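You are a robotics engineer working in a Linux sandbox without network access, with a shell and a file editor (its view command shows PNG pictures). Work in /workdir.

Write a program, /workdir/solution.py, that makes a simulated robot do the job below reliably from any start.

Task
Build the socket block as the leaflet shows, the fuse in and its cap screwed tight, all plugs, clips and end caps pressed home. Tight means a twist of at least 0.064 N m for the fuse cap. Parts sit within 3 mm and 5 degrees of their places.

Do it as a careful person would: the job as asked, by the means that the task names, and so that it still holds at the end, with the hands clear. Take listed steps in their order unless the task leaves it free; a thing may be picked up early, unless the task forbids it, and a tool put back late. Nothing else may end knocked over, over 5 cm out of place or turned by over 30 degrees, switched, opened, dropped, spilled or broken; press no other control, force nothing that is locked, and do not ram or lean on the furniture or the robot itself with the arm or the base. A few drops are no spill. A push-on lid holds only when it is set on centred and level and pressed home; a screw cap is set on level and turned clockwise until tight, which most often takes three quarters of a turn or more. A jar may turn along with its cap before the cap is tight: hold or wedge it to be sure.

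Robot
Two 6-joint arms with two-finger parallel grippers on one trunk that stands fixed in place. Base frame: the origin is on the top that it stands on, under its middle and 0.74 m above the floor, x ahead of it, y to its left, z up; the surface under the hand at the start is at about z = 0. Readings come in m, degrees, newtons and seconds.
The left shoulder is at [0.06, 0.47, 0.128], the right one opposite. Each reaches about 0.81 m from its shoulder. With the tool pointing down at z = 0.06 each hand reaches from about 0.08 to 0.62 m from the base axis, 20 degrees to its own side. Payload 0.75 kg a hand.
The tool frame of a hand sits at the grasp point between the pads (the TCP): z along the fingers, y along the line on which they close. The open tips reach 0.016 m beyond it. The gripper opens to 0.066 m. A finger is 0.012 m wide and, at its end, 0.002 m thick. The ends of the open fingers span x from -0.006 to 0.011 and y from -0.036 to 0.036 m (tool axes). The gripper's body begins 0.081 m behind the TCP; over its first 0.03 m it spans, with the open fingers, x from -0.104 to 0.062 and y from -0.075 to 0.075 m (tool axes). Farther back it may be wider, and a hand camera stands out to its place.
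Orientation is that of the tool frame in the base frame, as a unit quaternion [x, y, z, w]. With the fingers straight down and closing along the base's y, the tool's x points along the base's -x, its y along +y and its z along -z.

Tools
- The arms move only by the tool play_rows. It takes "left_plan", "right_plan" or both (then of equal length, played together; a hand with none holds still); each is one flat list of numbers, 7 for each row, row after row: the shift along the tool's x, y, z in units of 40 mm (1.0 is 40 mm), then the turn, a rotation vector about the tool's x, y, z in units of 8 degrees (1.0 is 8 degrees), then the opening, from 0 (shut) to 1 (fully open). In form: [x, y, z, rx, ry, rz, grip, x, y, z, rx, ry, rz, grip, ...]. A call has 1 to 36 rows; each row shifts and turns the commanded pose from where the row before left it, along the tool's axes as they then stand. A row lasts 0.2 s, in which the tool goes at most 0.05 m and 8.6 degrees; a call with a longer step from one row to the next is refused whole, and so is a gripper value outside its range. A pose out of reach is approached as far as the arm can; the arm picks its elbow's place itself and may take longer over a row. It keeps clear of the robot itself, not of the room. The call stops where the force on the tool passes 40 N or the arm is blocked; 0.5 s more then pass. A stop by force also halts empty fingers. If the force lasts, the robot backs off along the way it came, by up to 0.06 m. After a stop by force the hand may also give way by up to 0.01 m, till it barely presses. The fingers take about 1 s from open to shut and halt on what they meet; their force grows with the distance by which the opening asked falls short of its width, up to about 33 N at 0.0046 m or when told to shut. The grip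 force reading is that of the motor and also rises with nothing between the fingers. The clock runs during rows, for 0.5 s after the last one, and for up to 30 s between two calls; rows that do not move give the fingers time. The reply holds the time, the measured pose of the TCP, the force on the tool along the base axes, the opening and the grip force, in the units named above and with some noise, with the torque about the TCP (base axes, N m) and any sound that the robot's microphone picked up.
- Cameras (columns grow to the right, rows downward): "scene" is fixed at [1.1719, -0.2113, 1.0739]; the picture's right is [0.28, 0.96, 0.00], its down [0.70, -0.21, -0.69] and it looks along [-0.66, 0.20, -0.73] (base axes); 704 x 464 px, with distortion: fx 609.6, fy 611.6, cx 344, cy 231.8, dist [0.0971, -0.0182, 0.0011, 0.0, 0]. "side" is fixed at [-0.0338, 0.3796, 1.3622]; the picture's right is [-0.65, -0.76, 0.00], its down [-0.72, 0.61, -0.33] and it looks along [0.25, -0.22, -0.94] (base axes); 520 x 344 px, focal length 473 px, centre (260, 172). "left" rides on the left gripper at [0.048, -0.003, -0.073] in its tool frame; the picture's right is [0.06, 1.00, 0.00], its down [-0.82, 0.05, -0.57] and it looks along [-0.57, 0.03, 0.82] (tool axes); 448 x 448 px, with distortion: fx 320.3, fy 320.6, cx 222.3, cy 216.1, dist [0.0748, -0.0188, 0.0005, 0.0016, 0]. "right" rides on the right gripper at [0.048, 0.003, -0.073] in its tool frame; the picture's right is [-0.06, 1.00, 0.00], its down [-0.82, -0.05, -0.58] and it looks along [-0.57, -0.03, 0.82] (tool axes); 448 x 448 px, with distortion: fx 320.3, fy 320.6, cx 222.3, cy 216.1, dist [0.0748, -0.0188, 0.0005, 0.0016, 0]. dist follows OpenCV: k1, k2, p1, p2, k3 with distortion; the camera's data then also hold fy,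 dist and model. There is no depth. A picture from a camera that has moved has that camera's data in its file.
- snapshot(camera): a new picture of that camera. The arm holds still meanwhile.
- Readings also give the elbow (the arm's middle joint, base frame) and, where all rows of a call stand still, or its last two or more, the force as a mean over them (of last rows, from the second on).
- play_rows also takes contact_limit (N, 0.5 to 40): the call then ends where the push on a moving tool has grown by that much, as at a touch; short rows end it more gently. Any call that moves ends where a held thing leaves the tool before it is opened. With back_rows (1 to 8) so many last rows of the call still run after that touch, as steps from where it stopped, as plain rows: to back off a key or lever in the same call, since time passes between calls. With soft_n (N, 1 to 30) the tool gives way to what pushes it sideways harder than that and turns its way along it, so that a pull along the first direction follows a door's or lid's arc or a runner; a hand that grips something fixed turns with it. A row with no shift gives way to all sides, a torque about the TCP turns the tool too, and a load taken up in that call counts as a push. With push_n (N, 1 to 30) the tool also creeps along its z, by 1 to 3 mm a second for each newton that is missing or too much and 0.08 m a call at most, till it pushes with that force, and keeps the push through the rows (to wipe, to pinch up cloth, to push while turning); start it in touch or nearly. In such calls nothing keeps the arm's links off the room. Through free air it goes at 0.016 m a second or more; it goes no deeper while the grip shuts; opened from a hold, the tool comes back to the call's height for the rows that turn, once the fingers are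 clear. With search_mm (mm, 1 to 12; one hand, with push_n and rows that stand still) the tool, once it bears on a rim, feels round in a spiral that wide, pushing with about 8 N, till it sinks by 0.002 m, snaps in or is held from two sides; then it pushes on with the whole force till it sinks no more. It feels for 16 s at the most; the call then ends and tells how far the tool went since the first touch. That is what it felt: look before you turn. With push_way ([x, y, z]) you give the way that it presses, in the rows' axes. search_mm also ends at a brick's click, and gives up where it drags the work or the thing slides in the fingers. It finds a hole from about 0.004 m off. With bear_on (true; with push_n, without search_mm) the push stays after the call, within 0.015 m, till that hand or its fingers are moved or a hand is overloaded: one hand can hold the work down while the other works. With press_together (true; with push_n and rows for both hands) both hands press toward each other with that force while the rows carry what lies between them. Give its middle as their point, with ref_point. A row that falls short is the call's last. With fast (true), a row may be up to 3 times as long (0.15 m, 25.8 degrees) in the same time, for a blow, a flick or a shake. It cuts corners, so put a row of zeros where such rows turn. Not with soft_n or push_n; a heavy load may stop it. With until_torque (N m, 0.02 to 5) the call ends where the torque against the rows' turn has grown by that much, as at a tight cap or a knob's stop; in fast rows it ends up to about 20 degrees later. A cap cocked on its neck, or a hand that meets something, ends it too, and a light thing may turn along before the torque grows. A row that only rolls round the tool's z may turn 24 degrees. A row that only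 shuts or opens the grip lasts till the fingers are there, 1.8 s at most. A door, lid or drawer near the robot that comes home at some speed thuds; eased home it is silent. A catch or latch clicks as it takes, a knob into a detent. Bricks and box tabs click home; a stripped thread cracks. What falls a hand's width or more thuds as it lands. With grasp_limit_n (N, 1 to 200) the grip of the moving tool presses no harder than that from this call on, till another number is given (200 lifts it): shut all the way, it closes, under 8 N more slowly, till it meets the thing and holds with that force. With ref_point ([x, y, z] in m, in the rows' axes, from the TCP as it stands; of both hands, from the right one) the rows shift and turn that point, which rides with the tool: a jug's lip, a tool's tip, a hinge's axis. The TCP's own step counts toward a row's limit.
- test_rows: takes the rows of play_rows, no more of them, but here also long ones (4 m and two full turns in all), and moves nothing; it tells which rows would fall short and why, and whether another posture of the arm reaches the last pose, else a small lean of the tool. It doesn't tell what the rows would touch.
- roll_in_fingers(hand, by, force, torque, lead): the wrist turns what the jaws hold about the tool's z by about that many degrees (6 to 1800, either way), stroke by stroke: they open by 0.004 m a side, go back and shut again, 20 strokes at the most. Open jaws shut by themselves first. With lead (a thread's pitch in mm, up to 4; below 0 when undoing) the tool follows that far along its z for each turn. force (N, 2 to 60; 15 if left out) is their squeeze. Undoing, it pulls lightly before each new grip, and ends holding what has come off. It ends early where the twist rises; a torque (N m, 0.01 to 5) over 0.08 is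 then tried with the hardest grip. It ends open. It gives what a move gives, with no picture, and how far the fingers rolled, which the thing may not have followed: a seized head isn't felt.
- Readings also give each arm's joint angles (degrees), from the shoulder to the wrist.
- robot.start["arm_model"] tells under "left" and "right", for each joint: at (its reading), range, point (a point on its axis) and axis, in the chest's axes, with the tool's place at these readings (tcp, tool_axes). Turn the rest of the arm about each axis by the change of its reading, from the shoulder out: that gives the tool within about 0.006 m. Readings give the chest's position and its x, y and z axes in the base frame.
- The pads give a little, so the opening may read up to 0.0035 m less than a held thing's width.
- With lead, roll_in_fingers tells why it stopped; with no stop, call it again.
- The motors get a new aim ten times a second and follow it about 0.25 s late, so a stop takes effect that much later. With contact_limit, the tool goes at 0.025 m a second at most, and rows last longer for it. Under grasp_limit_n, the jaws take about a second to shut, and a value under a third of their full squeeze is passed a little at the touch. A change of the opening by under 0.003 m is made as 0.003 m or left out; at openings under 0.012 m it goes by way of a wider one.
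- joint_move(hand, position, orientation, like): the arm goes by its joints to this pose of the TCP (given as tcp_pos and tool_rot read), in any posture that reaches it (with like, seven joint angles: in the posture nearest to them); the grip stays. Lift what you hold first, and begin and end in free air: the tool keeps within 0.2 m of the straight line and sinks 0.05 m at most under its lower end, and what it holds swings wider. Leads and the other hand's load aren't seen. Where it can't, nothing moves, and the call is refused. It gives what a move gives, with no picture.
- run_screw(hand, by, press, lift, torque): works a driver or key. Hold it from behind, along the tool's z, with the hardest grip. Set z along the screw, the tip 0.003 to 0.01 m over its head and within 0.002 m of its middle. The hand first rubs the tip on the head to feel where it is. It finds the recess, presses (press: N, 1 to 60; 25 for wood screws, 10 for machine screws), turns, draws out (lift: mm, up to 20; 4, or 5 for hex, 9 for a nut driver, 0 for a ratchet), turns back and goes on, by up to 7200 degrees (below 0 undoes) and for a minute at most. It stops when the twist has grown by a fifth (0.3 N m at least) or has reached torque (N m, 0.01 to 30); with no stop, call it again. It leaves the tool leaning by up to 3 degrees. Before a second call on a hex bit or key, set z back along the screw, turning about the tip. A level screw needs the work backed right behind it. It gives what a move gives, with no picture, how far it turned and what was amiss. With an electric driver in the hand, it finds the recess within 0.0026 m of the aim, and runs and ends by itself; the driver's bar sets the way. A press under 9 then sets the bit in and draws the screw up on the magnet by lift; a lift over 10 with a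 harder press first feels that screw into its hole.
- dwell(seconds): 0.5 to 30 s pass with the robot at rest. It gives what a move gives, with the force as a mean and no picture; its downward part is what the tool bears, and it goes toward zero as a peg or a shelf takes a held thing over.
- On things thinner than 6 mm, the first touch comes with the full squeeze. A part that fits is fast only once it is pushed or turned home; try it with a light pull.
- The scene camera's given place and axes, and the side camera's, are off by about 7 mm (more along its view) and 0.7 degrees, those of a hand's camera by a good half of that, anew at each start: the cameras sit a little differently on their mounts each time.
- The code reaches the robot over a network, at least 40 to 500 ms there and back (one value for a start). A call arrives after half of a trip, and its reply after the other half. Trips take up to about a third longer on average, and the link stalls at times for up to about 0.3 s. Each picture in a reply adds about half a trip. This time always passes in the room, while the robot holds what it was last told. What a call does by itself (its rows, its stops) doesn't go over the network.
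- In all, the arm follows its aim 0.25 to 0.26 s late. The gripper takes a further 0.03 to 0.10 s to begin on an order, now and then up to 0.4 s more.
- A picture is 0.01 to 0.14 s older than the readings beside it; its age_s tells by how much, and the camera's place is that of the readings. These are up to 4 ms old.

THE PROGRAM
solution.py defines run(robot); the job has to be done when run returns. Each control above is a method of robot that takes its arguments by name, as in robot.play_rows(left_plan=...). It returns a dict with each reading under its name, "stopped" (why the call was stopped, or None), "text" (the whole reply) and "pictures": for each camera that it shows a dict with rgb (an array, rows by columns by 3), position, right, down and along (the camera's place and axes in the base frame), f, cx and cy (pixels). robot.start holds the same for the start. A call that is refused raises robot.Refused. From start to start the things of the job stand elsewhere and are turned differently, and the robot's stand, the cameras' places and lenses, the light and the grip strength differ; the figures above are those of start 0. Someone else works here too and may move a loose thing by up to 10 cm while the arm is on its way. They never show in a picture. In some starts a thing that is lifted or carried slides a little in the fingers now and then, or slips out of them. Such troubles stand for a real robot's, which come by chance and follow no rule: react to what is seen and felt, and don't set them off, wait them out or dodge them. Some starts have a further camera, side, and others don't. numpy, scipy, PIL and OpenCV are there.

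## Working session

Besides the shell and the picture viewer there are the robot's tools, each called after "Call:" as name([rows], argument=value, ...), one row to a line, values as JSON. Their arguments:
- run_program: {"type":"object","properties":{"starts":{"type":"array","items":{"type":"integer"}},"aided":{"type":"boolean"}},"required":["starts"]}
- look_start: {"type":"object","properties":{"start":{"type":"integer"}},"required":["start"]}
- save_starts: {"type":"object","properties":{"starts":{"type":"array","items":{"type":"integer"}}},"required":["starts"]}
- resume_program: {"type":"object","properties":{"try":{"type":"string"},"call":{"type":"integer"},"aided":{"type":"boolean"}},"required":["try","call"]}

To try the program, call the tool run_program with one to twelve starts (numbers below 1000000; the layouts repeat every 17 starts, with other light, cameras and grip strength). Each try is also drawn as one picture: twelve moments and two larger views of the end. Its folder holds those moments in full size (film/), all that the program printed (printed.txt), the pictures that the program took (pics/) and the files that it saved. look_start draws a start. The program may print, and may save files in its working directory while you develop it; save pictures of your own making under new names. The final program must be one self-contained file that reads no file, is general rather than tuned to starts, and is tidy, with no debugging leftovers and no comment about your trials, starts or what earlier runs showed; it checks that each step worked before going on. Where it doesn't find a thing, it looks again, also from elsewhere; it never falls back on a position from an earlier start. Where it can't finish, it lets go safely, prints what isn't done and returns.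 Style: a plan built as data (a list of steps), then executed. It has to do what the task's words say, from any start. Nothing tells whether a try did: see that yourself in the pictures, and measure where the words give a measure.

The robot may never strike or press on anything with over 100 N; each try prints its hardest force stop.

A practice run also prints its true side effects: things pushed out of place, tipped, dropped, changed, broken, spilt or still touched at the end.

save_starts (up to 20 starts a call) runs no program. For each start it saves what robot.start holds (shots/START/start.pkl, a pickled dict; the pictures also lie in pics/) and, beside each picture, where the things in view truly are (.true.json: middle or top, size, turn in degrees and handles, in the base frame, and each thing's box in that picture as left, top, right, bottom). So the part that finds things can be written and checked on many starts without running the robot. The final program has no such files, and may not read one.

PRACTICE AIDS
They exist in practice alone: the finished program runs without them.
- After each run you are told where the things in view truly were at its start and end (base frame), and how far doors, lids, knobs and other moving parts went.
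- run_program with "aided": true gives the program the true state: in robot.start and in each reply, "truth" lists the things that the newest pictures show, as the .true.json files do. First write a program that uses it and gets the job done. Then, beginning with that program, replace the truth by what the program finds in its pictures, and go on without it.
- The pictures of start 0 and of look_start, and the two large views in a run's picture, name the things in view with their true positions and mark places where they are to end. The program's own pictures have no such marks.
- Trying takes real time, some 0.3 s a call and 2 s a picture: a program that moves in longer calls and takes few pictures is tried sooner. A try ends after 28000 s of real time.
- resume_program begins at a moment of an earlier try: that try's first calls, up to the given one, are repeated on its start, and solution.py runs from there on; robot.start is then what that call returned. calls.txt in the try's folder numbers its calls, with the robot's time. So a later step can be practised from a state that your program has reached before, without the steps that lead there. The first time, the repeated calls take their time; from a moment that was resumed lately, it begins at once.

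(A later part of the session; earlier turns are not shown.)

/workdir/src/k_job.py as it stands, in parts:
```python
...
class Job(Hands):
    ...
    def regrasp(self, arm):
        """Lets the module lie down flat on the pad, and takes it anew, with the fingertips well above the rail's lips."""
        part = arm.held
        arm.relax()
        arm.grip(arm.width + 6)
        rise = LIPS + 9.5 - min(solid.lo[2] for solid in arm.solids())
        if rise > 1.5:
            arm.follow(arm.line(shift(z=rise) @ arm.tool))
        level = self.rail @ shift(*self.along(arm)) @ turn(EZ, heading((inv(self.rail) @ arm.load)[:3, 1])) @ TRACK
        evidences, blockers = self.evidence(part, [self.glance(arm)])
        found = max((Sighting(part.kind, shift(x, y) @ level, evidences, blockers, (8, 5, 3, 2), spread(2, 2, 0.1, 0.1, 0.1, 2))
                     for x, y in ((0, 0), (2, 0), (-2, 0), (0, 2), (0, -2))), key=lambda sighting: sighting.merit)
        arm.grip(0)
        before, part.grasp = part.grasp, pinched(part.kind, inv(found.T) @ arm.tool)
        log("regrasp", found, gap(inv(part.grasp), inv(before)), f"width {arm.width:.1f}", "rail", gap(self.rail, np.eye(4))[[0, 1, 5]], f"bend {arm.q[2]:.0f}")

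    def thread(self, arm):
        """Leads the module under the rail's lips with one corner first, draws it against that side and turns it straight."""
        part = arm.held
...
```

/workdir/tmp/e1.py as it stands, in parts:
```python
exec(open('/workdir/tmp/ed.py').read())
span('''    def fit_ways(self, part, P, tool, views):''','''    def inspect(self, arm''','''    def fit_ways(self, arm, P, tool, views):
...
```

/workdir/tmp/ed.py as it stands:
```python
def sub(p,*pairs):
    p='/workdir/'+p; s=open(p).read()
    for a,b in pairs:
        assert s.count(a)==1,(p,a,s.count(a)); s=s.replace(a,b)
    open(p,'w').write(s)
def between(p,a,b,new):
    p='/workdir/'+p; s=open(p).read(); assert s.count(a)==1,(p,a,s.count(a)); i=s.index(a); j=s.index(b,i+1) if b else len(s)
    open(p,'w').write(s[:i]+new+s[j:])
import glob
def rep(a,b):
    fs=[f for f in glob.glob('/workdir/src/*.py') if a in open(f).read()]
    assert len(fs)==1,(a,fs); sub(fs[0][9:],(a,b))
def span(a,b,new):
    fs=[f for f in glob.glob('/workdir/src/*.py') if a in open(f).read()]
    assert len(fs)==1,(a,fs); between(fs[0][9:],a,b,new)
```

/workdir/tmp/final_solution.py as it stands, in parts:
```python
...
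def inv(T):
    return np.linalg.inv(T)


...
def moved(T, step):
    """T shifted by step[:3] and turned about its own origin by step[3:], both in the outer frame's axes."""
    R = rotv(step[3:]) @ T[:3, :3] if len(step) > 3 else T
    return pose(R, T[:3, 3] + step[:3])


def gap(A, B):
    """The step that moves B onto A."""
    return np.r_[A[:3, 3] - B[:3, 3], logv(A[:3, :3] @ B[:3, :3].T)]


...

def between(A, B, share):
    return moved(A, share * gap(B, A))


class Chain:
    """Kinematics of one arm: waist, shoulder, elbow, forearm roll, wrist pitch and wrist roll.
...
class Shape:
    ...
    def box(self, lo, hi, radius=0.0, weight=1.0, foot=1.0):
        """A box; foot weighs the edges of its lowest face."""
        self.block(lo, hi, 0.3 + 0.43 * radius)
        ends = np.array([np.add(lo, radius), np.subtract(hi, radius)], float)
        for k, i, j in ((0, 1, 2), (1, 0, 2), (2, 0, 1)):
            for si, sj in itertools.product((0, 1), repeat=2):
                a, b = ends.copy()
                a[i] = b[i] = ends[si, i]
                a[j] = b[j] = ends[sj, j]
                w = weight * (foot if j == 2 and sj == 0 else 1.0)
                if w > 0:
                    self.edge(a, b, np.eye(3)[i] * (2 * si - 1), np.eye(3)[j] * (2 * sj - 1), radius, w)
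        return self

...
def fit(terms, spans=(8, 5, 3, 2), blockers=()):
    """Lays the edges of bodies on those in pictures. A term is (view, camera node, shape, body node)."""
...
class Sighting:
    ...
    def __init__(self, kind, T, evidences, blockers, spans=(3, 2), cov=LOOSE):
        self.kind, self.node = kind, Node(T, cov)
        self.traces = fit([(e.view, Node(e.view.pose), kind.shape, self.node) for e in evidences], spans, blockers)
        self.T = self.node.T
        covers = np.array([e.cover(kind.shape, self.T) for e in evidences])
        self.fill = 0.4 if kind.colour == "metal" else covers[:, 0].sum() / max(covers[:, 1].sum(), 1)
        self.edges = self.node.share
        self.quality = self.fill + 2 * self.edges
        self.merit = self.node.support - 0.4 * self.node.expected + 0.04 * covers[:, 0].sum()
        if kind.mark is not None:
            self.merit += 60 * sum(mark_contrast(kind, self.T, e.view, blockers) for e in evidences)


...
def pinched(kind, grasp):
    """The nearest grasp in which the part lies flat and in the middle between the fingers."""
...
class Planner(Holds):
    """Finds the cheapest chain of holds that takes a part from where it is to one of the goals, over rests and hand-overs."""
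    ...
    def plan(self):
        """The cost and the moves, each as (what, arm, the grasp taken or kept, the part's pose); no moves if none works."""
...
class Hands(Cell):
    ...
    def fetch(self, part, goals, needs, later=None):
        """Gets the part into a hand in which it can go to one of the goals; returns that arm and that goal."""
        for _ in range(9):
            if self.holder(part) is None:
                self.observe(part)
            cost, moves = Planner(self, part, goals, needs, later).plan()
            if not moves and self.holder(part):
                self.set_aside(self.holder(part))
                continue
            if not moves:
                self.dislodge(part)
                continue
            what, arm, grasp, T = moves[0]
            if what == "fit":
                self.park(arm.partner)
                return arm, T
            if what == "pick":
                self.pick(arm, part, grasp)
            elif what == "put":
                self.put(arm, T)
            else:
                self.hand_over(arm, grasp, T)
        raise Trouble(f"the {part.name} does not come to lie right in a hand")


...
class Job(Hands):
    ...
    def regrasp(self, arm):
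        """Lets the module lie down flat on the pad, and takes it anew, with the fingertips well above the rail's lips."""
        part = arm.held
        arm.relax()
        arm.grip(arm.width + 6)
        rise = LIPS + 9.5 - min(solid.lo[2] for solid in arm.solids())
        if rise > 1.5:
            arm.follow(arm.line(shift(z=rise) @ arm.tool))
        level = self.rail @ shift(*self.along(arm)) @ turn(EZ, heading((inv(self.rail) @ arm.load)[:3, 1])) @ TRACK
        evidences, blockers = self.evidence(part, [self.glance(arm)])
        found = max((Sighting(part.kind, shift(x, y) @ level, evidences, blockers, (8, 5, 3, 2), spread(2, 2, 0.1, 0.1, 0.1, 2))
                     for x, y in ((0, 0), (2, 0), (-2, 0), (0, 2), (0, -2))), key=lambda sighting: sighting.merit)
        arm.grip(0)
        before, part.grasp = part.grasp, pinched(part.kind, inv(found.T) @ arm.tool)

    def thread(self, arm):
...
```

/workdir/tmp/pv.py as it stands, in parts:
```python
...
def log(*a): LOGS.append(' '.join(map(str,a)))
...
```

```bash
cd /workdir; sed -n '30,74p;107,160p' src/b_shape.py; cat src/d_view.py src/e_calib.py
```

```text
def clearance(points, solids, cap=25.0, table=True):
    """How far each point is from the table and from the solids, up to cap."""
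    flat = points.reshape(-1, 3)
    order = np.argsort(flat[:, 2])
    flat = flat[order]
    x, y, z = flat.T.copy()
    best = np.minimum(z, cap) if table else np.full(len(z), float(cap))
    lo, hi = flat.min(0) - cap, flat.max(0) + cap
    for s in solids:
        if (s.lo < hi).all() and (s.hi > lo).all():
            a, b = np.searchsorted(z, (s.lo[2] - cap, s.hi[2] + cap))
            near = a + np.flatnonzero((x[a:b] > s.lo[0] - cap) & (x[a:b] < s.hi[0] + cap)
                                      & (y[a:b] > s.lo[1] - cap) & (y[a:b] < s.hi[1] + cap))
            best[near] = np.minimum(best[near], (s.planes[:, :3] @ flat[near].T + s.planes[:, 3:]).max(0))
    out = np.empty(len(best))
    out[order] = best
    return out.reshape(points.shape[:-1])


class Shape:
    """Points along the edges of a rigid thing, and the blocks that make it opaque, in its own frame."""

    def __init__(self, spacing=2.0):
        self.spacing = spacing
        self.rows = []
        self.blocks = []
        self.solids = []

    def count(self, length):
        return max(1, int(round(length / self.spacing)))

    def edge(self, a, b, n1, n2=None, radius=0.0, weight=1.0):
        """A straight edge between faces with normals n1 and n2; with a radius, the core of a rounded edge."""
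        a, b = np.asarray(a, float), np.asarray(b, float)
        n = self.count(norm(b - a))
        rest = np.r_[unit(b - a), n1, n1 if n2 is None else n2, radius, weight, norm(b - a) / n]
        for f in (np.arange(n) + 0.5) / n:
            self.rows.append(np.r_[a + f * (b - a), rest])
        return self

    def block(self, lo, hi, inset=0.3):
        self.solids.append(Solid(corners(lo, hi)))
        self.blocks.append((np.asarray(lo, float) + inset, np.asarray(hi, float) - inset))
        return self

    def rod(self, x, y, z0, z1, radius, weight=1.0, ends=(1.0, 1.0)):
        """A cylinder along z; ends weighs its two rims."""
        self.block((x - radius, y - radius, z0), (x + radius, y + radius, z1), np.array([0.32 * radius, 0.32 * radius, 0.2]))
        for side in (-1, 1):
            self.edge((x, y, z0), (x, y, z1), np.zeros(3), radius=side * radius, weight=weight)
        for z, face, w in ((z0, -EZ, ends[0]), (z1, EZ, ends[1])):
            if w > 0:
                self.circle(x, y, z, radius, face, True, weight * w)
        return self

    def done(self):
        rows = np.array(self.rows)
        self.p, self.t, self.n1, self.n2 = (rows[:, 3 * i:3 * i + 3] for i in range(4))
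        self.radius, self.weight, self.length = rows[:, 12:].T
        self.lo = np.array([b[0] for b in self.blocks]).reshape(-1, 3)
        self.hi = np.array([b[1] for b in self.blocks]).reshape(-1, 3)
        self.reach = float(np.linalg.norm(self.p, axis=1).max() + np.abs(self.radius).max())
        return self

    def facing(self, eye):
        """The edge points as seen from eye (own frame): places, weights (0 where turned away), outward normals."""
        v = unit(eye - self.p)
        f1, f2 = (self.n1 * v).sum(1), (self.n2 * v).sum(1)
        side = unit(np.cross(self.t, v))
        mid = self.n1 + self.n2
        is_rod = ~mid.any(1)
        side *= np.where(is_rod, np.sign(self.radius), np.sign((side * mid).sum(1)))[:, None]
        outline = is_rod | (f1 * f2 < 0)
        out = np.where(outline[:, None], side, mid * 0.7071)
        weight = self.weight * (is_rod | (np.maximum(f1, f2) > 0.06))
        weight = weight * np.where((self.radius != 0) & ~outline, 0.15, 1.0)
        return self.p + np.abs(self.radius)[:, None] * out, weight, side * outline[:, None]

    def entry(self, points, eye):
        """For rays from the eye to points (own frame): the share of the way at which each meets a block."""
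        d = points - eye
        d = 1 / np.where(np.abs(d) < 1e-9, 1e-9, d)[:, None, :]
        t0, t1 = (self.lo - eye) * d, (self.hi - eye) * d
        near, far = np.minimum(t0, t1).max(2), np.maximum(t0, t1).min(2)
        return np.where((near < far) & (far > 0), near, np.inf).min(1, initial=np.inf)


def hidden(points, eye, bodies):
    """Which points are behind one of the bodies, given as (shape, pose)."""
    out = np.zeros(len(points), bool)
    rays = unit(points - eye)
    for shape, T in bodies:
        to_body = T[:3, 3] - eye
        near = ~out & (to_body @ to_body - (rays @ to_body) ** 2 < shape.reach ** 2)
        if near.any() and shape.solids:
            back = inv(T)
            out[near] = shape.entry(apply(back, points[near]), apply(back, eye)) < 1
    return out


# ---------------------------------------------------------------- pictures and fitting

class View:
    """One picture, its lens, and the best estimate of its camera's pose."""

    def __init__(self, picture):
        self.image = cv2.GaussianBlur(np.asarray(picture["rgb"]).astype(np.float32), (0, 0), 0.6)
        self.height, self.width = self.image.shape[:2]
        self.f = np.array([picture["f"], picture.get("fy", picture["f"])], float)
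        self.centre = np.array([picture["cx"], picture["cy"]], float)
        self.dist = np.array(picture.get("dist", np.zeros(5)), float)
        u, _, vt = np.linalg.svd(np.c_[picture["right"], picture["down"], picture["along"]])
        self.read = pose(u @ vt, 1000 * np.array(picture["position"], float))
        self.pose = self.read
        self.free = np.zeros((self.height, self.width), np.uint8)
        self.free[3:-3, 3:-3] = 1
        self.spots, self.blockers = None, []

    def project(self, points, camera=None):
        """Pixels and depths of points."""
        camera = self.pose if camera is None else camera
        local = (points - camera[:3, 3]) @ camera[:3, :3]
        depth = np.maximum(local[..., 2], 1.0)
        x, y = local[..., 0] / depth, local[..., 1] / depth
        k1, k2, p1, p2 = self.dist[:4]
        r2 = np.minimum(x * x + y * y, 1.5)
        k = 1 + r2 * (k1 + k2 * r2)
        xy = np.clip(x * y, -1, 1)
        u = x * k + 2 * p1 * xy + p2 * (r2 + 2 * np.minimum(x * x, 1.5))
        v = y * k + 2 * p2 * xy + p1 * (r2 + 2 * np.minimum(y * y, 1.5))
        return np.stack([u, v], -1) * self.f + self.centre, depth

    def rays(self, pixels):
        K = np.array([[self.f[0], 0, self.centre[0]], [0, self.f[1], self.centre[1]], [0, 0, 1]])
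        flat = cv2.undistortPoints(np.asarray(pixels, float).reshape(-1, 1, 2), K, self.dist)[:, 0]
        return np.c_[flat, np.ones(len(flat))] @ self.pose[:3, :3].T

    def at_height(self, pixels, z):
        d = self.rays(pixels)
        return self.pose[:3, 3] + d * ((z - self.pose[2, 3]) / np.minimum(d[:, 2], -1e-3))[:, None]

    def shows(self, pixels):
        """Which pixels lie in the picture and clear of the fingers."""
        u = np.clip(np.round(pixels[..., 0]), 0, self.width - 1).astype(int)
        v = np.clip(np.round(pixels[..., 1]), 0, self.height - 1).astype(int)
        return self.free[v, u] > 0

    def mask_fingers(self, mount, width):
        outline = np.array([(8, 0, 16), (8, 2, 16), (13.6, 14, -12), (15, 80, -12), (-40, 80, -50), (-27.5, 7, -55), (-1.9, 0, 16)])
        for side in (-1, 1):
            points = (outline + (0, width / 2, 0)) * (1, side, 1)
            dense = np.concatenate([np.linspace(a, b, 8) for a, b in zip(points, np.roll(points, -1, 0))])
            polygon = np.round(self.project(dense, mount)[0]).astype(np.int32)
            cv2.fillPoly(self.free, [polygon], 0)
            cv2.polylines(self.free, [polygon], True, 0, 7)

    def sample(self, pixels, image=None):
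        pixels = np.asarray(pixels, np.float32)
        flat = pixels.reshape(-1, 2)
        rows = -(-len(flat) // 512)
        padded = np.zeros((rows * 512, 2), np.float32)
        padded[:len(flat)] = flat
        out = cv2.remap(self.image if image is None else image, padded.reshape(rows, 512, 2), None,
                        cv2.INTER_LINEAR, borderMode=cv2.BORDER_REPLICATE)
        return out.reshape(rows * 512, -1)[:len(flat)].reshape(pixels.shape[:-1] + out.shape[2:])


class Trace:
    """The edge points of one body that a view should show, and the picture's edges that go with them."""

    def __init__(self, view, camera, shape, T, blockers=()):
        eye = camera[:3, 3]
        local, weight, outward = shape.facing(apply(inv(T), eye))
        points = apply(T, local)
        pixels, depth = view.project(points, camera)
        keep = np.flatnonzero((weight > 0) & (depth > 20) & view.shows(pixels))
        keep = keep[~hidden(points[keep], eye, [(shape, T), *blockers, *view.blockers])]
        along = view.project(points[keep] + 0.1 * shape.t[keep] @ T[:3, :3].T, camera)[0] - pixels[keep]
        size = np.linalg.norm(along, axis=1) * 10 * shape.length[keep]
        self.view, self.index, self.local, self.pixels = view, keep, local[keep], pixels[keep]
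        self.along = unit(along)
        self.normal = self.along[:, ::-1] * (1, -1)
        self.weight = weight[keep] * np.minimum(size / 5, 1.5)
        outer = view.project(points[keep] + 0.1 * outward[keep] @ T[:3, :3].T, camera)[0] - self.pixels
        self.outline = outward[keep].any(1)
        self.normal[(outer * self.normal).sum(1) < 0] *= -1
        self.offset = self.strength = np.zeros(len(keep))

    def search(self, span):
        """Finds the likeliest edge within span pixels along each point's normal."""
        if not len(self.index):
            return self
        steps = np.arange(-span - 2, span + 3, dtype=float)
        line = self.pixels[:, None, :] + steps[None, :, None] * self.normal[:, None, :]
        taps = line[:, :, None, :] + np.array([-1.6, 0, 1.6])[:, None] * self.along[:, None, None, :]
        profile = self.view.sample(taps).mean(2)
        slope = np.linalg.norm(profile[:, 2:] - profile[:, :-2], axis=2)
        contrast = slope / (profile[:, 1:-1].mean(2) + 60) * self.view.shows(line[:, 1:-1])
        mid, before, after = slope[:, 1:-1], slope[:, :-2], slope[:, 2:]
        peak = (mid >= before) & (mid > after) & (contrast[:, 1:-1] > 0.03)
        merit = np.minimum(contrast[:, 1:-1], 0.3) ** 0.6 * np.exp(-0.5 * (steps[2:-2] / (0.6 * span)) ** 2) * peak
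        rows, best = np.arange(len(merit)), merit.argmax(1)
        a, b, c = before[rows, best], mid[rows, best], after[rows, best]
        self.offset = steps[2:-2][best] + np.clip(0.5 * (a - c) / np.minimum(a - 2 * b + c, -1e-6), -0.5, 0.5)
        self.strength = np.clip(contrast[rows, best + 1] / 0.12, 0, 1) * peak[rows, best]
        return self

    def equations(self, camera, T):
        """Misses in pixels, and their change with a step of the body and with one of the camera."""
        points = apply(T, self.local)
        pixels, depth = self.view.project(points, camera)
        miss = ((pixels - self.pixels) * self.normal).sum(1) - self.offset
        flat = (pixels - self.view.centre) / self.view.f
        g = np.c_[self.normal, -(self.normal * flat).sum(1)] * (self.view.f[0] / depth)[:, None] @ camera[:3, :3].T
        by_body = np.c_[g, np.radians(np.cross(points - T[:3, 3], g))]
        by_camera = -np.c_[g, np.radians(np.cross(points - camera[:3, 3], g))]
        return miss, by_body, by_camera

    def support(self, tolerance=1.2):
        """The length of edge that the picture confirms, in points of weight one."""
        return float((self.weight * np.minimum(1, 2 * self.strength) * np.exp(-0.5 * (self.offset / tolerance) ** 2)).sum())


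def spread(*sigmas):
    return np.diag(np.square(np.array(sigmas, float)))


def carried(cov, source, target):
    """The covariance of a step about the point source, as one about the point target."""
    M = np.eye(6)
    M[:3, 3:] = np.radians(np.cross(np.eye(3), target - source)).T
    return M @ cov @ M.T


class Node:
    """A pose that a fit may change: it starts at its prior, and without a covariance it is fixed."""

    def __init__(self, T, cov=None, prior=None):
        self.T, self.cov = T, cov
        self.prior = T if prior is None else prior
        self.info = None if cov is None else np.linalg.inv(cov)
        self.support = self.expected = 0.0

    @property
    def share(self):
        return self.support / max(self.expected, 1.0)


def fit(terms, spans=(8, 5, 3, 2), blockers=()):
    """Lays the edges of bodies on those in pictures. A term is (view, camera node, shape, body node)."""
    nodes = list({id(n): n for term in terms for n in (term[1], term[3]) if n.info is not None}.values())
    slot = {id(n): slice(6 * i, 6 * i + 6) for i, n in enumerate(nodes)}
    H = np.eye(6 * len(nodes))
    for span in (*spans, None):
        traces = []
        for view, camera, shape, body in terms:
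            others = [(s, b.T) for v, _, s, b in terms if v is view and s is not shape]
            traces.append(Trace(view, camera.T, shape, body.T, [*others, *blockers]).search(span or 3))
        for scale in (0.7, 0.4, 0.3) if span and nodes else ():
            H, b = np.zeros_like(H), np.zeros(len(H))
            for node in nodes:
                s = slot[id(node)]
                H[s, s] += node.info
                b[s] += node.info @ gap(node.prior, node.T)
            for trace, (_, camera, _, body) in zip(traces, terms):
                miss, by_body, by_camera = trace.equations(camera.T, body.T)
                w = trace.weight * trace.strength / (1 + (miss / (scale * span)) ** 2) ** 2 / (0.6 + 0.1 * span * span)
                moving = [(slot[id(n)], J) for n, J in ((body, by_body), (camera, by_camera)) if id(n) in slot]
                for s, J in moving:
                    b[s] -= J.T @ (w * miss)
                    for s2, J2 in moving:
                        H[s, s2] += (J.T * w) @ J2
            step = np.linalg.solve(H, b)
            for node in nodes:
                node.T = moved(node.T, step[slot[id(node)]])
    cov = np.linalg.inv(H)
    for node in {id(n): n for term in terms for n in (term[1], term[3])}.values():
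        mine = [t for t, term in zip(traces, terms) if node is term[1] or node is term[3]]
        node.support, node.expected = sum(t.support() for t in mine), sum(t.weight.sum() for t in mine)
        if id(node) in slot:
            node.cov = cov[slot[id(node)], slot[id(node)]]
    return traces


def edge_maps(view, border):
    """Edge contrast of the picture in eight directions, widened for a coarse search, with an empty border."""
    image = cv2.GaussianBlur(view.image, (0, 0), 0.8)
    gx, gy = cv2.Sobel(image, -1, 1, 0) / 4, cv2.Sobel(image, -1, 0, 1) / 4
    xx, xy, yy = (gx * gx).sum(2), (gx * gy).sum(2), (gy * gy).sum(2)
    contrast = np.minimum(np.sqrt(xx + yy) / (image.mean(2) + 60), 0.2) / 0.2
    direction = np.arctan2(2 * xy, xx - yy)
    maps = []
    for k in range(8):
        layer = contrast * np.maximum(np.cos(direction - k * np.pi / 4), 0) ** 3 * view.free
        layer = cv2.GaussianBlur(cv2.dilate(layer.astype(np.float32), np.ones((3, 3))), (0, 0), 1.2)
        maps.append(np.pad((layer - 0.7 * cv2.blur(layer, (25, 25))) * view.free, border))
    return np.array(maps)


def best_shifts(maps, traces, radius, count=1):
    """The shifts in pixels that best lay the traces on edge maps with a border of that radius, as (merit, shift)."""
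    pixels, normal, weight = (np.concatenate([getattr(t, k) for t in traces]) for k in ("pixels", "normal", "weight"))
    if weight.sum() < 5:
        return []
    layer = np.round(np.arctan2(normal[:, 1], normal[:, 0]) * 8 / np.pi).astype(int) % 8
    total = np.zeros((2 * radius + 1, 2 * radius + 1), np.float32)
    for (u, v), k, w in zip(np.round(pixels).astype(int), layer, weight):
        total += w * maps[k, v:v + 2 * radius + 1, u:u + 2 * radius + 1]
    out = []
    for _ in range(count):
        v, u = np.unravel_index(total.argmax(), total.shape)
        out.append((float(total[v, u] / weight.sum()), np.array([u - radius, v - radius], float)))
        cv2.circle(total, (int(u), int(v)), 6, -1e3, -1)
    return out


def find_camera(view, camera, cov, bodies, blockers=()):
    """The camera's pose from fixed bodies, searched widely round a guess."""
    guesses, maps = [], edge_maps(view, 60)
    for roll, lift in itertools.product((-5, -2.5, 0, 2.5, 5), (-12, 0, 12)):
        trial = shift(z=lift) @ camera @ turn(EZ, roll)
        traces = [Trace(view, trial, s, T, [b for b in [*bodies, *blockers] if b[0] is not s]) for s, T in bodies]
        for merit, (du, dv) in best_shifts(maps, traces, 60, 2):
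            guesses.append((merit, trial @ pose(rotv(np.degrees([dv, -du, 0]) / (1.15 * view.f[0])))))
    best = Node(camera, cov)
    for _, guess in sorted(guesses, key=lambda g: -g[0])[:5]:
        node = Node(guess, cov, camera)
        fit([(view, node, s, Node(T)) for s, T in bodies], (10, 7, 5, 3), blockers)
        if node.support > best.support:
            best = node
    return best


# ---------------------------------------------------------------- calibration

class Trouble(Exception):
    """A step did not go as planned."""


class Slip(Trouble):
    """A part has left the fingers."""


class Calibration:
    """A Kalman filter for the gap between what the arms read and where the cameras see them.

    Each arm has joint offsets, the give of its joints under load, a step of its tool and a step of its base.
    """
    SIGMAS = np.array([2.5] * 6 + [0, 0.1, 0.1, 0.3, 0.3, 0] + [1, 1, 1, 0.4, 0.4, 0.4] + [1.5, 1.5, 1.5, 0.3, 0.3, 0.3])
    NOISE = spread(0.25, 0.25, 0.25, 0.07, 0.07, 0.07)

    def __init__(self, base):
        self.base = base
        self.state = np.zeros((2, len(self.SIGMAS)))
        self.forget()

    def forget(self):
        """Keeps the estimate as a first guess, but no longer trusts it."""
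        self.cov = np.diag(np.tile(self.SIGMAS, 2) ** 2)
        self.loosen(12, 1.0, 1.0)

    def loosen(self, slide, twist, height=0.0):
        """Allows for a move of the board."""
        n = len(self.SIGMAS)
        common = np.zeros((2 * n, 6))
        common[n - 6:n] = common[-6:] = np.eye(6)
        self.cov += common @ spread(slide, slide, height, 0, 0, twist) @ common.T

    def frames(self, x):
        return pose(rotv(x[21:]), x[18:21]) @ self.base, pose(rotv(x[15:18]), x[12:15])

    def place(self, arm, q, x=None):
        """Where the tool truly is at these joint readings."""
        x = self.state[arm.index] if x is None else x
        base, tool = self.frames(x)
        return base @ arm.chain.forward(q + x[:6] + x[6:12] * arm.chain.loads(q))[0] @ tool

    def solve(self, arm, T):
        """The joint readings at which the tool truly is at T."""
        x = self.state[arm.index]
        base, tool = self.frames(x)
        q = arm.chain.inverse(inv(base) @ T @ inv(tool)) - x[:6]
        return q - x[6:12] * arm.chain.loads(q - x[6:12] * arm.chain.loads(q))

    def camera(self, arm, q):
        """The camera's expected pose as a node, and how that changes with the state."""
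        x = self.state[arm.index]
        T = self.place(arm, q) @ arm.mount
        H = np.zeros((6,) + self.state.shape)
        for k, step in enumerate(0.01 * np.eye(len(x))):
            H[:, arm.index, k] = 100 * gap(self.place(arm, q, x + step) @ arm.mount, T)
        H = H.reshape(6, -1)
        return Node(T, H @ self.cov @ H.T + self.NOISE), H

    def learn(self, node, H):
        """Takes in a camera's node after it was fitted to its picture."""
        gain = self.cov @ H.T @ node.info
        self.state += (gain @ gap(node.T, node.prior)).reshape(self.state.shape)
        self.cov -= gain @ (inv(node.info) - node.cov) @ gain.T


def finger_edges(side):
    edges = Shape(1.0)
    outline = [(13.6, 14 * side, -12), (8, 2 * side, 16)], [(8, 0, 16), (-1.9, 0, 16)], [(-1.9, 0, 16), (-20.3, 5.05 * side, -35)]
    for a, b in outline:
        edges.edge(a, b, EX - EZ)
    return edges.done()


def find_mount(view, given, width):
    """The hand camera's true place on its gripper, from the outline of the open fingers."""
    fingers = [(finger_edges(side), Node(shift(0, side * width / 2))) for side in (-1, 1)]
    cov = spread(4, 3, 5, 0.25, 0.25, 0.25)
    dark = copy.copy(view)
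    lit = np.repeat(view.image.max(2)[:, :, None] > 82, 3, 2)
    dark.image = cv2.GaussianBlur(200 * lit.astype(np.float32), (0, 0), 1.0)
    tries = [Node(shift(*offset) @ given, cov, given) for offset in itertools.product((-4, 0, 4), repeat=3)]
    for node in tries:
        fit([(dark, node, *finger) for finger in fingers], (20, 14, 10, 7, 4))
    node = Node(max(tries, key=lambda n: n.support).T, cov, given)
    fit([(view, node, *finger) for finger in fingers], (4, 3, 2, 2))
    return node


def find_base(view):
    """The base frame's pose in the board's frame, from the scene camera's picture."""
    guesses, maps = [], edge_maps(view, 16)
    for x, y, yaw in itertools.product(range(250, 400, 45), range(-120, 200, 40), (-6, -3, 0, 3, 6)):
        camera = inv(shift(x, y) @ turn(EZ, yaw)) @ view.read
        traces = [Trace(view, camera, shape, np.eye(4)) for shape in (BOARD, RAIL)]
        for merit, offset in best_shifts(maps, traces, 16):
            view.pose = camera
            middle = view.project(np.zeros((1, 3)))[0]
            guesses.append((merit, shift(*-view.at_height(middle + offset, 0)[0]) @ camera))
    tries = []
    for _, camera in sorted(guesses, key=lambda g: -g[0])[:8]:
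        cov = carried(spread(20, 20, 1, 0.1, 0.1, 3), np.zeros(3), camera[:3, 3]) + spread(8, 8, 8, 0.7, 0.7, 0.7)
        tries.append(Node(camera, cov))
        fit([(view, tries[-1], shape, Node(np.eye(4))) for shape in (BOARD, RAIL)], (8, 6, 4, 3, 2))
    view.pose = max(tries, key=lambda n: n.support).T
    board = view.read @ inv(view.pose)
    x, y, _ = board[:3, 3]
    return inv(shift(x, y) @ turn(EZ, heading(board[:3, 0])))
```

```bash
cd /workdir; sed -n '1,/^class Holds/p' src/i_grasp.py; sed -n '/^class Planner/,$p' src/i_grasp.py; sed -n '1,/^class Part/p' src/h_cell.py
```

```text
# ---------------------------------------------------------------- grasps and regrasps

TIP, PAD_MIDDLE = 16.0, 3.0
PAD = shift(PAD_MIDDLE, 0, 8)
NARROW, SHALLOW = 2.5, 6.5
# The tool's tilt that costs as much as half a hand-over, and the elbow's bend below which a pose costs more.
Needs = collections.namedtuple("Needs", "lean bend")
CASUAL = Needs(60, 0)


def room_of(tools, widths, sweep, solids, table=True):
    """The clearance of the gripper at each of the poses."""
    out = np.empty(len(tools))
    for width in np.unique(widths):
        points, pad = gripper_skin(float(width), min(sweep, (OPEN - width) / 2))
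        chosen = widths == width
        out[chosen] = (clearance(apply(tools[chosen], points), solids, 12, table) - pad).min(-1)
    return out


@functools.lru_cache(maxsize=None)
def grasps_of(kind):
    """The ways to hold a kind of part: the tool's poses in its frame, the widths, and the costs."""
    rows = []
    for k in kind.jaws:
        i, j = (k + 1) % 3, (k + 2) % 3
        middle, width = kind.span(k)
        for angle, flip in itertools.product(range(0, 360, 15), (1, -1)):
            along = np.cos(np.radians(angle)) * np.eye(3)[i] + np.sin(np.radians(angle)) * np.eye(3)[j]
            R = axes(along, flip * np.eye(3)[k])
            length, breadth = (1 / np.abs(R[:, n] / kind.half).max() for n in (2, 0))
            square = angle % 90 == 0
            depths = {length + 3, length + 6} if k == 2 else {min(d, max(2 * length - 3.5, length + 2)) for d in (10, 17, 25)[:3 - kind.stands]}
            depths |= {SHALLOW} if square and k < 2 and length > 12 else set()
            for depth, aside in itertools.product(depths, (0, breadth - 5.5, 5.5 - breadth) if square and breadth > 8.5 and k < 2 else (0,)):
                place = middle + (depth - length - TIP) * along + (aside - PAD_MIDDLE) * R[:, 0]
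                cost = 0.1 * max(0, 17 - depth) + 0.04 * abs(aside) + 0.2 * (not square) + 0.15 * max(0, width / 2 - 25)
                cost += (k == 2) + 3 * (depth == SHALLOW and length > 12)
                rows += [(turn(EZ, spin) @ pose(R, place), width, cost) for spin in (range(0, 180, 30) if kind.is_round else (0,))]
    T, width, cost = (np.array(column) for column in zip(*rows))
    keep = room_of(T, width + 1.2, 0.0, kind.shape.solids, False) > 0.3
    return T[keep], width[keep], cost[keep]


@functools.lru_cache(maxsize=None)
def slanting_grasps_of(kind):
    """The same for fingers that meet the part at a slant, so that it turns between them as they shut."""
    T, _, cost = grasps_of(kind)
    slants = np.array([-26, -13, 13, 26])
    T = np.concatenate([T @ PAD @ turn(EX, slant) @ inv(PAD) for slant in slants])
    width, cost = np.ceil([gape(kind, grasp) for grasp in T]), (cost + np.abs(slants[:, None]) / 13).ravel()
    keep = width < OPEN - 2 * NARROW
    return T[keep], width[keep], cost[keep]


def gape(kind, grasp):
    """The opening in which the part just fits between the fingers."""
    x, y, z = apply(inv(grasp), kind.skin).T
    return max(width_of(kind, grasp), 2 * np.abs(y[(np.abs(x - PAD_MIDDLE) < 6 + 0.3 * (TIP - z)) & (z < TIP)]).max(initial=0))


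def pinched(kind, grasp):
    """The nearest grasp in which the part lies flat and in the middle between the fingers."""
    P = inv(grasp)
    if kind.is_round:
        P = P @ turn(EZ, heading(P[1, :3]))
    k = np.abs(P[1, :3]).argmax()
    normal = P[:3, k] * np.sign(P[1, k])
    R, middle = rotv(unit(np.cross(normal, EY)) * angle_between(normal, EY)) @ P[:3, :3], kind.span(k)[0]
    return inv(pose(R, apply(P, middle) * (1, 0, 1) - R @ middle))


def width_of(kind, grasp):
    return kind.span(np.abs(grasp[:3, 1]).argmax())[1]


def posture_cost(q):
    """Grows towards the stretched and the folded arm, the straight wrist and the ends of the rolls; infinite out of reach."""
    cost = (np.maximum(35 - q[..., 2], 0) / 20) ** 2 + (np.maximum(q[..., 2] - 128, 0) / 8) ** 2 + (np.maximum(40 - q[..., 4], 0) / 20) ** 2
    return np.nan_to_num(cost + (q[..., 3] / 110) ** 2 + (q[..., 5] / 200) ** 4, nan=np.inf)


def strain(q, needs):
    """The cost of working with a stretched arm."""
    return (np.nan_to_num(np.maximum(needs.bend - q[..., 2], 0)) / 7) ** 2


@functools.lru_cache(maxsize=None)
def meeting_places():
    turns = Rotation.random(2500, random_state=0).as_matrix()
    return np.array([pose(R, (260 + 40 * (k % 3), 50 * (k // 3 % 3 - 1), 190 + 50 * (k // 9 % 2))) for k, R in enumerate(turns)])


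def meeting(cell, holder, grasp, approach):
    """A pose in the air for a held part at which the other arm can take these poses in the part's frame."""
    places, other = cell.calibration.base @ meeting_places(), holder.partner
    own, others = holder.solve(places @ grasp), [other.solve(places @ T) for T in approach]
    cost = posture_cost(own) + posture_cost(holder.solve(places @ grasp @ shift(z=-50))) + sum(posture_cost(q) for q in others)
    solids = cell.obstacles()
    for k in np.argsort(cost)[:25]:
        if np.isfinite(cost[k]) and all(np.abs(q[k] - others[0][k]).max() < 60 for q in others):
            tools = places[k] @ np.array([grasp, *approach])
            links = holder.solids(own[k])[-2:]
            if (room_of(tools, np.full(len(tools), OPEN), 0.0, solids) > 4.9).all() and \
                    (room_of(tools[1:], np.full(len(approach), OPEN), 0.0, links) > 4.9).all():
                return places[k]
    return None


def resting_places(cell, part):
    """Poses on the table between the arms in which the part lies still."""
    kind, base, solids = part.kind, cell.calibration.base, cell.obstacles(but=[part])
    ups = [EZ] if kind.stands else [EZ, -EZ] if kind.is_round else [EX, -EX, EY, -EY, -EZ]
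    found = []
    for up, (x, level), aside in itertools.product(ups, ((-74, BOARD_TOP), (-155, 0)), (0, -45, 45)):
        height = np.abs(up) @ kind.half
        if height < 1.9 * np.sort(kind.half * (1 - np.abs(up)))[1]:
            poses = np.array([pose(rot(EZ, yaw) @ axes(up, (1, 1, 1) if kind.is_round else np.roll(up, 1)).T,
                                   (x, base[1, 3] + aside, level + height)) for yaw in range(0, 1 if kind.is_round else 360, 30)])
            room = clearance(apply(poses, kind.skin), solids[1:], table=False).min(-1)
            if not (aside and any(norm(T[:3, 3] - (x, base[1, 3], level + height)) < 1 for T in found)):
                found += list(poses[room > 4])
    return found


class Holds:
class Planner(Holds):
    """Finds the cheapest chain of holds that takes a part from where it is to one of the goals, over rests and hand-overs."""
    RELAY, HANDOVER = 3.0, 4.0

    def __init__(self, cell, part, goals, needs, later=None):
        super().__init__(cell, part, grasps_of(part.kind), goals, needs, later, resting_places(cell, part))
        abreast, facing = (np.float32(self.T[:, :3, k] @ self.T[:, :3, k].T) for k in (1, 2))
        cost = self.cost.astype(np.float32)
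        self.passes = np.array([np.where(facing < 0.3, self.HANDOVER + 0.8 * facing ** 2 + 0.6 * abreast ** 2 + cost[:, None] + cost, np.inf)] * 2)
        self.compared = np.zeros(len(self.T), bool)

    def compare(self, g):
        """Checks which grasps leave room for the fingers of this one."""
        open_ = np.flatnonzero(np.isfinite(self.passes[:, g]).any(0) & ~self.compared)
        if len(open_):
            hand = make_gripper(self.width[g], min(NARROW + 1, (OPEN - self.width[g]) / 2))
            room = room_of(inv(self.T[g]) @ self.T[open_], self.width[open_], NARROW + 1, hand, False)
            extra = np.select([room > 2, room > 0], [0.7 * np.maximum(5.5 - room, 0), 10 - 2 * room], np.inf)
            self.passes[:, g, open_] += extra
            self.passes[:, open_, g] += extra
        self.compared[g] = True

    def chain(self):
        """The cheapest chain at the costs known so far: its cost, and its moves as (what, arm, grasp, station or grasp)."""
        levels, rests = [self.costs[self.goals].min(0)], self.costs[self.rests]
        for _ in range(3):
            onward = (rests + levels[-1]).min((1, 2), initial=np.inf)
            by_table = (rests + onward[:, None, None]).min(0, initial=np.inf) + self.RELAY
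            levels.append(np.minimum.reduce([levels[-1], by_table, (self.passes + levels[-1][::-1, None, :]).min(2)]))
        if self.holder:
            a, g = self.holder.index, len(self.T) - 1
            total, moves = levels[-1][a, g], []
        else:
            a, g = np.unravel_index((self.costs[-1] + levels[-1]).argmin(), levels[-1].shape)
            total, moves = self.costs[-1, a, g] + levels[-1][a, g], [("pick", a, g, len(self.stations) - 1)]
        for n in (2, 1, 0):
            if np.isfinite(total) and levels[n + 1][a, g] < levels[n][a, g]:
                passing = self.passes[a, g] + levels[n][1 - a]
                if passing.min() <= levels[n + 1][a, g]:
                    moves.append(("pass", a, g, passing.argmin()))
                    a, g = 1 - a, passing.argmin()
                else:
                    r = self.rests.start + (rests[:, a, g] + (rests + levels[n]).min((1, 2))).argmin()
                    moves.append(("put", a, g, r))
                    a, g = np.unravel_index((self.costs[r] + levels[n]).argmin(), levels[n].shape)
                    moves.append(("pick", a, g, r))
        return total, moves + [("fit", a, g, self.costs[self.goals, a, g].argmin())]

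    def plan(self):
        """The cost and the moves, each as (what, arm, the grasp taken or kept, the part's pose); no moves if none works."""
        if not self.holder:
            self.check(len(self.stations) - 1)
        for _ in range(600):
            total, moves = self.chain()
            if not np.isfinite(total):
                break
            stations = {k for what, _, _, k in moves if what != "pass" and not self.checked[k]}
            pairs = [(g, k) for what, _, g, k in moves if what == "pass" and not (self.compared[g] or self.compared[k])]
            for k in stations:
                self.check(k)
            for g, k in pairs:
                self.compare(g if moves[0][2] == g else k)
            if stations or pairs:
                continue
            out = []
            for what, a, g, k in moves:
                arm = self.cell.arms[a]
                place = meeting(self.cell, arm, self.T[g], [self.T[k], self.T[k] @ shift(z=-60)]) if what == "pass" else self.stations[k]
                if place is None:
                    self.passes[a, g, k] = np.inf
                    break
                out.append((what, arm, self.T[k if what == "pass" else g], place))
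            else:
                return total, out
        return np.inf, []


# ---------------------------------------------------------------- the work cell: seeing and moving

# Where the left camera looks (x, y) and which way it faces; the right one mirrors that.
SURVEY = ((180, 420, 150), (120, 180, 120), (-120, 180, 90), (0, 180, 60), (-60, 300, 0), (-120, 90, 0), (0, 420, -60),
          (180, 420, -90), (-120, 420, -90), (60, 150, -90), (120, 300, -180))
RAIL_PLAY = np.array([1.6, 1.4, 0.6])


@functools.lru_cache(maxsize=None)
def gripper_skin(width, sweep=0.0):
    """Points on the gripper, and the room that each needs beyond the fingertips'."""
    solids = make_gripper(width, sweep)
    spacings = (4, 13, 4, 13, 22, 18, 40)
    skins = [solid.skin(spacing) for solid, spacing in zip(solids, spacings)]
    return np.concatenate(skins), np.concatenate([np.full(len(s), min(0.4 * (d - 4), 7)) for s, d in zip(skins, spacings)])


class Part:
```

```bash
cd /workdir; export OMP_NUM_THREADS=1; cat > tmp/e.py <<'EOF'
exec(open('/workdir/tmp/ed.py').read())
rep('''def between(A, B, share):
    return moved(A, share * gap(B, A))


''','')
rep('for k, i, j in ((0, 1, 2), (1, 0, 2), (2, 0, 1)):','for i, j in ((1, 2), (0, 2), (0, 1)):')
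rep('''            cost, moves = Planner(self, part, goals, needs, later).plan()
            log("plan", part.name, f"{cost:.1f}", ''','''            moves = Planner(self, part, goals, needs, later).plan()[1]
            log("plan", part.name, ''')
rep('''        before, part.grasp = part.grasp, pinched(part.kind, inv(found.T) @ arm.tool)
        log("regrasp", found, gap(inv(part.grasp), inv(before)), ''','''        log("regrasp", found, gap(inv(pinched(part.kind, inv(found.T) @ arm.tool)), inv(part.grasp)), ''')
rep('''f"bend {arm.q[2]:.0f}")

    def thread''','''f"bend {arm.q[2]:.0f}")
        part.grasp = pinched(part.kind, inv(found.T) @ arm.tool)

    def thread''')
rep('        self.traces = fit(','        fit(')
rep('''        self.outline = outward[keep].any(1)
''','')
rep('''            node.cov = cov[slot[id(node)], slot[id(node)]]
    return traces
''','''            node.cov = cov[slot[id(node)], slot[id(node)]]
''')
EOF
python3 tmp/e.py; grep -n "= fit(\|\.outline\b" src/*.py; python3 tmp/final.py; awk 'length>140 {print FNR": "$0}' tmp/final_solution.py
```

```text
src/g_find.py:250:    fit([(e.outline(), Node(e.view.pose), kind.hull, node) for e in evidences], (6, 4, 3), blockers)
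unused globals set()
unused methods set()
unread attributes set()
undefined set()
2851 lines; longest 172 ; over 140: 12
1189:     for kind, solids in ((0, [TABLE]), (1, BOARD.solids[:1]), (2, BOARD.solids[1:]), (3, [s.at(rail) for s in RAIL.solids]), (CLUTTER, clutter)):
1254:             e.view.spots = index.astype(np.int32), pixels.reshape(-1, 2)[index].astype(np.float32), float(np.median(np.r_[depth.ravel()[index], 300]))
1292:     found = [(rot(EZ, yaw) @ axes(up, (0.3, 0.5, 0.8)).T, flat) for up, flat in ups for yaw in (range(0, 180, 10) if flat else range(0, 360, 20))]
1452:     places = np.concatenate([level[np.abs(clearance(level, solids, 7) - 3.5) < 1.8] for level in (plane + z * EZ for z in np.arange(3, 70, 2.5))])
1723:             views += filter(None, [self.look(arm, (x, y * arm.side, BOARD_TOP), 340, (bearing + aside) * arm.side, -15) for x, y, bearing in SURVEY])
1771:             depths = {length + 3, length + 6} if k == 2 else {min(d, max(2 * length - 3.5, length + 2)) for d in (10, 17, 25)[:3 - kind.stands]}
1773:             for depth, aside in itertools.product(depths, (0, breadth - 5.5, 5.5 - breadth) if square and breadth > 8.5 and k < 2 else (0,)):
1927:         self.passes = np.array([np.where(facing < 0.3, self.HANDOVER + 0.8 * facing ** 2 + 0.6 * abreast ** 2 + cost[:, None] + cost, np.inf)] * 2)
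2101:         fits = [self.fit_in_hand(part, P @ pose(R), tool, views) if lead < leads.min() + SURE else None for R, lead in zip(kind.lookalikes, leads)]
2247:         tries = [Node(shift(*offset) @ expected, spread(2, 2, 2, 1.2, 1.2, 1.2), expected) for offset in (np.zeros(3), *3 * view.pose[:3, :2].T, *-3 * view.pose[:3, :2].T)]
2349: KIT = ("red outlet", "charger module", "data module", "outlet tester", "switch module", "white outlet", "grey outlet", "plug timer", "end cap",
2393:             costs = [1e3 if part.T is None or len(parts) == 1 else Planner(self, part, goals, NEEDS[step.action]).plan()[0] for part in parts]
```

```bash
cd /workdir && python3 tmp/final.py; awk 'length>140 {print FNR": "$0}' tmp/final_solution.py; wc -l tmp/final_solution.py src/*
```

```text
unused globals set()
unused methods set()
unread attributes set()
undefined set()
2851 lines; longest 172 ; over 140: 12
1189:     for kind, solids in ((0, [TABLE]), (1, BOARD.solids[:1]), (2, BOARD.solids[1:]), (3, [s.at(rail) for s in RAIL.solids]), (CLUTTER, clutter)):
1254:             e.view.spots = index.astype(np.int32), pixels.reshape(-1, 2)[index].astype(np.float32), float(np.median(np.r_[depth.ravel()[index], 300]))
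1292:     found = [(rot(EZ, yaw) @ axes(up, (0.3, 0.5, 0.8)).T, flat) for up, flat in ups for yaw in (range(0, 180, 10) if flat else range(0, 360, 20))]
1452:     places = np.concatenate([level[np.abs(clearance(level, solids, 7) - 3.5) < 1.8] for level in (plane + z * EZ for z in np.arange(3, 70, 2.5))])
1723:             views += filter(None, [self.look(arm, (x, y * arm.side, BOARD_TOP), 340, (bearing + aside) * arm.side, -15) for x, y, bearing in SURVEY])
1771:             depths = {length + 3, length + 6} if k == 2 else {min(d, max(2 * length - 3.5, length + 2)) for d in (10, 17, 25)[:3 - kind.stands]}
1773:             for depth, aside in itertools.product(depths, (0, breadth - 5.5, 5.5 - breadth) if square and breadth > 8.5 and k < 2 else (0,)):
1927:         self.passes = np.array([np.where(facing < 0.3, self.HANDOVER + 0.8 * facing ** 2 + 0.6 * abreast ** 2 + cost[:, None] + cost, np.inf)] * 2)
2101:         fits = [self.fit_in_hand(part, P @ pose(R), tool, views) if lead < leads.min() + SURE else None for R, lead in zip(kind.lookalikes, leads)]
2247:         tries = [Node(shift(*offset) @ expected, spread(2, 2, 2, 1.2, 1.2, 1.2), expected) for offset in (np.zeros(3), *3 * view.pose[:3, :2].T, *-3 * view.pose[:3, :2].T)]
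2349: KIT = ("red outlet", "charger module", "data module", "outlet tester", "switch module", "white outlet", "grey outlet", "plug timer", "end cap",
2393:             costs = [1e3 if part.T is None or len(parts) == 1 else Planner(self, part, goals, NEEDS[step.action]).plan()[0] for part in parts]
  2851 tmp/final_solution.py
   180 src/a_geom.py
   159 src/b_shape.py
   203 src/c_models.py
   231 src/d_view.py
   112 src/e_calib.py
   231 src/f_arm.py
   389 src/g_find.py
   236 src/h_cell.py
   257 src/i_grasp.py
   331 src/j_hands.py
   564 src/k_job.py
  5744 total
```

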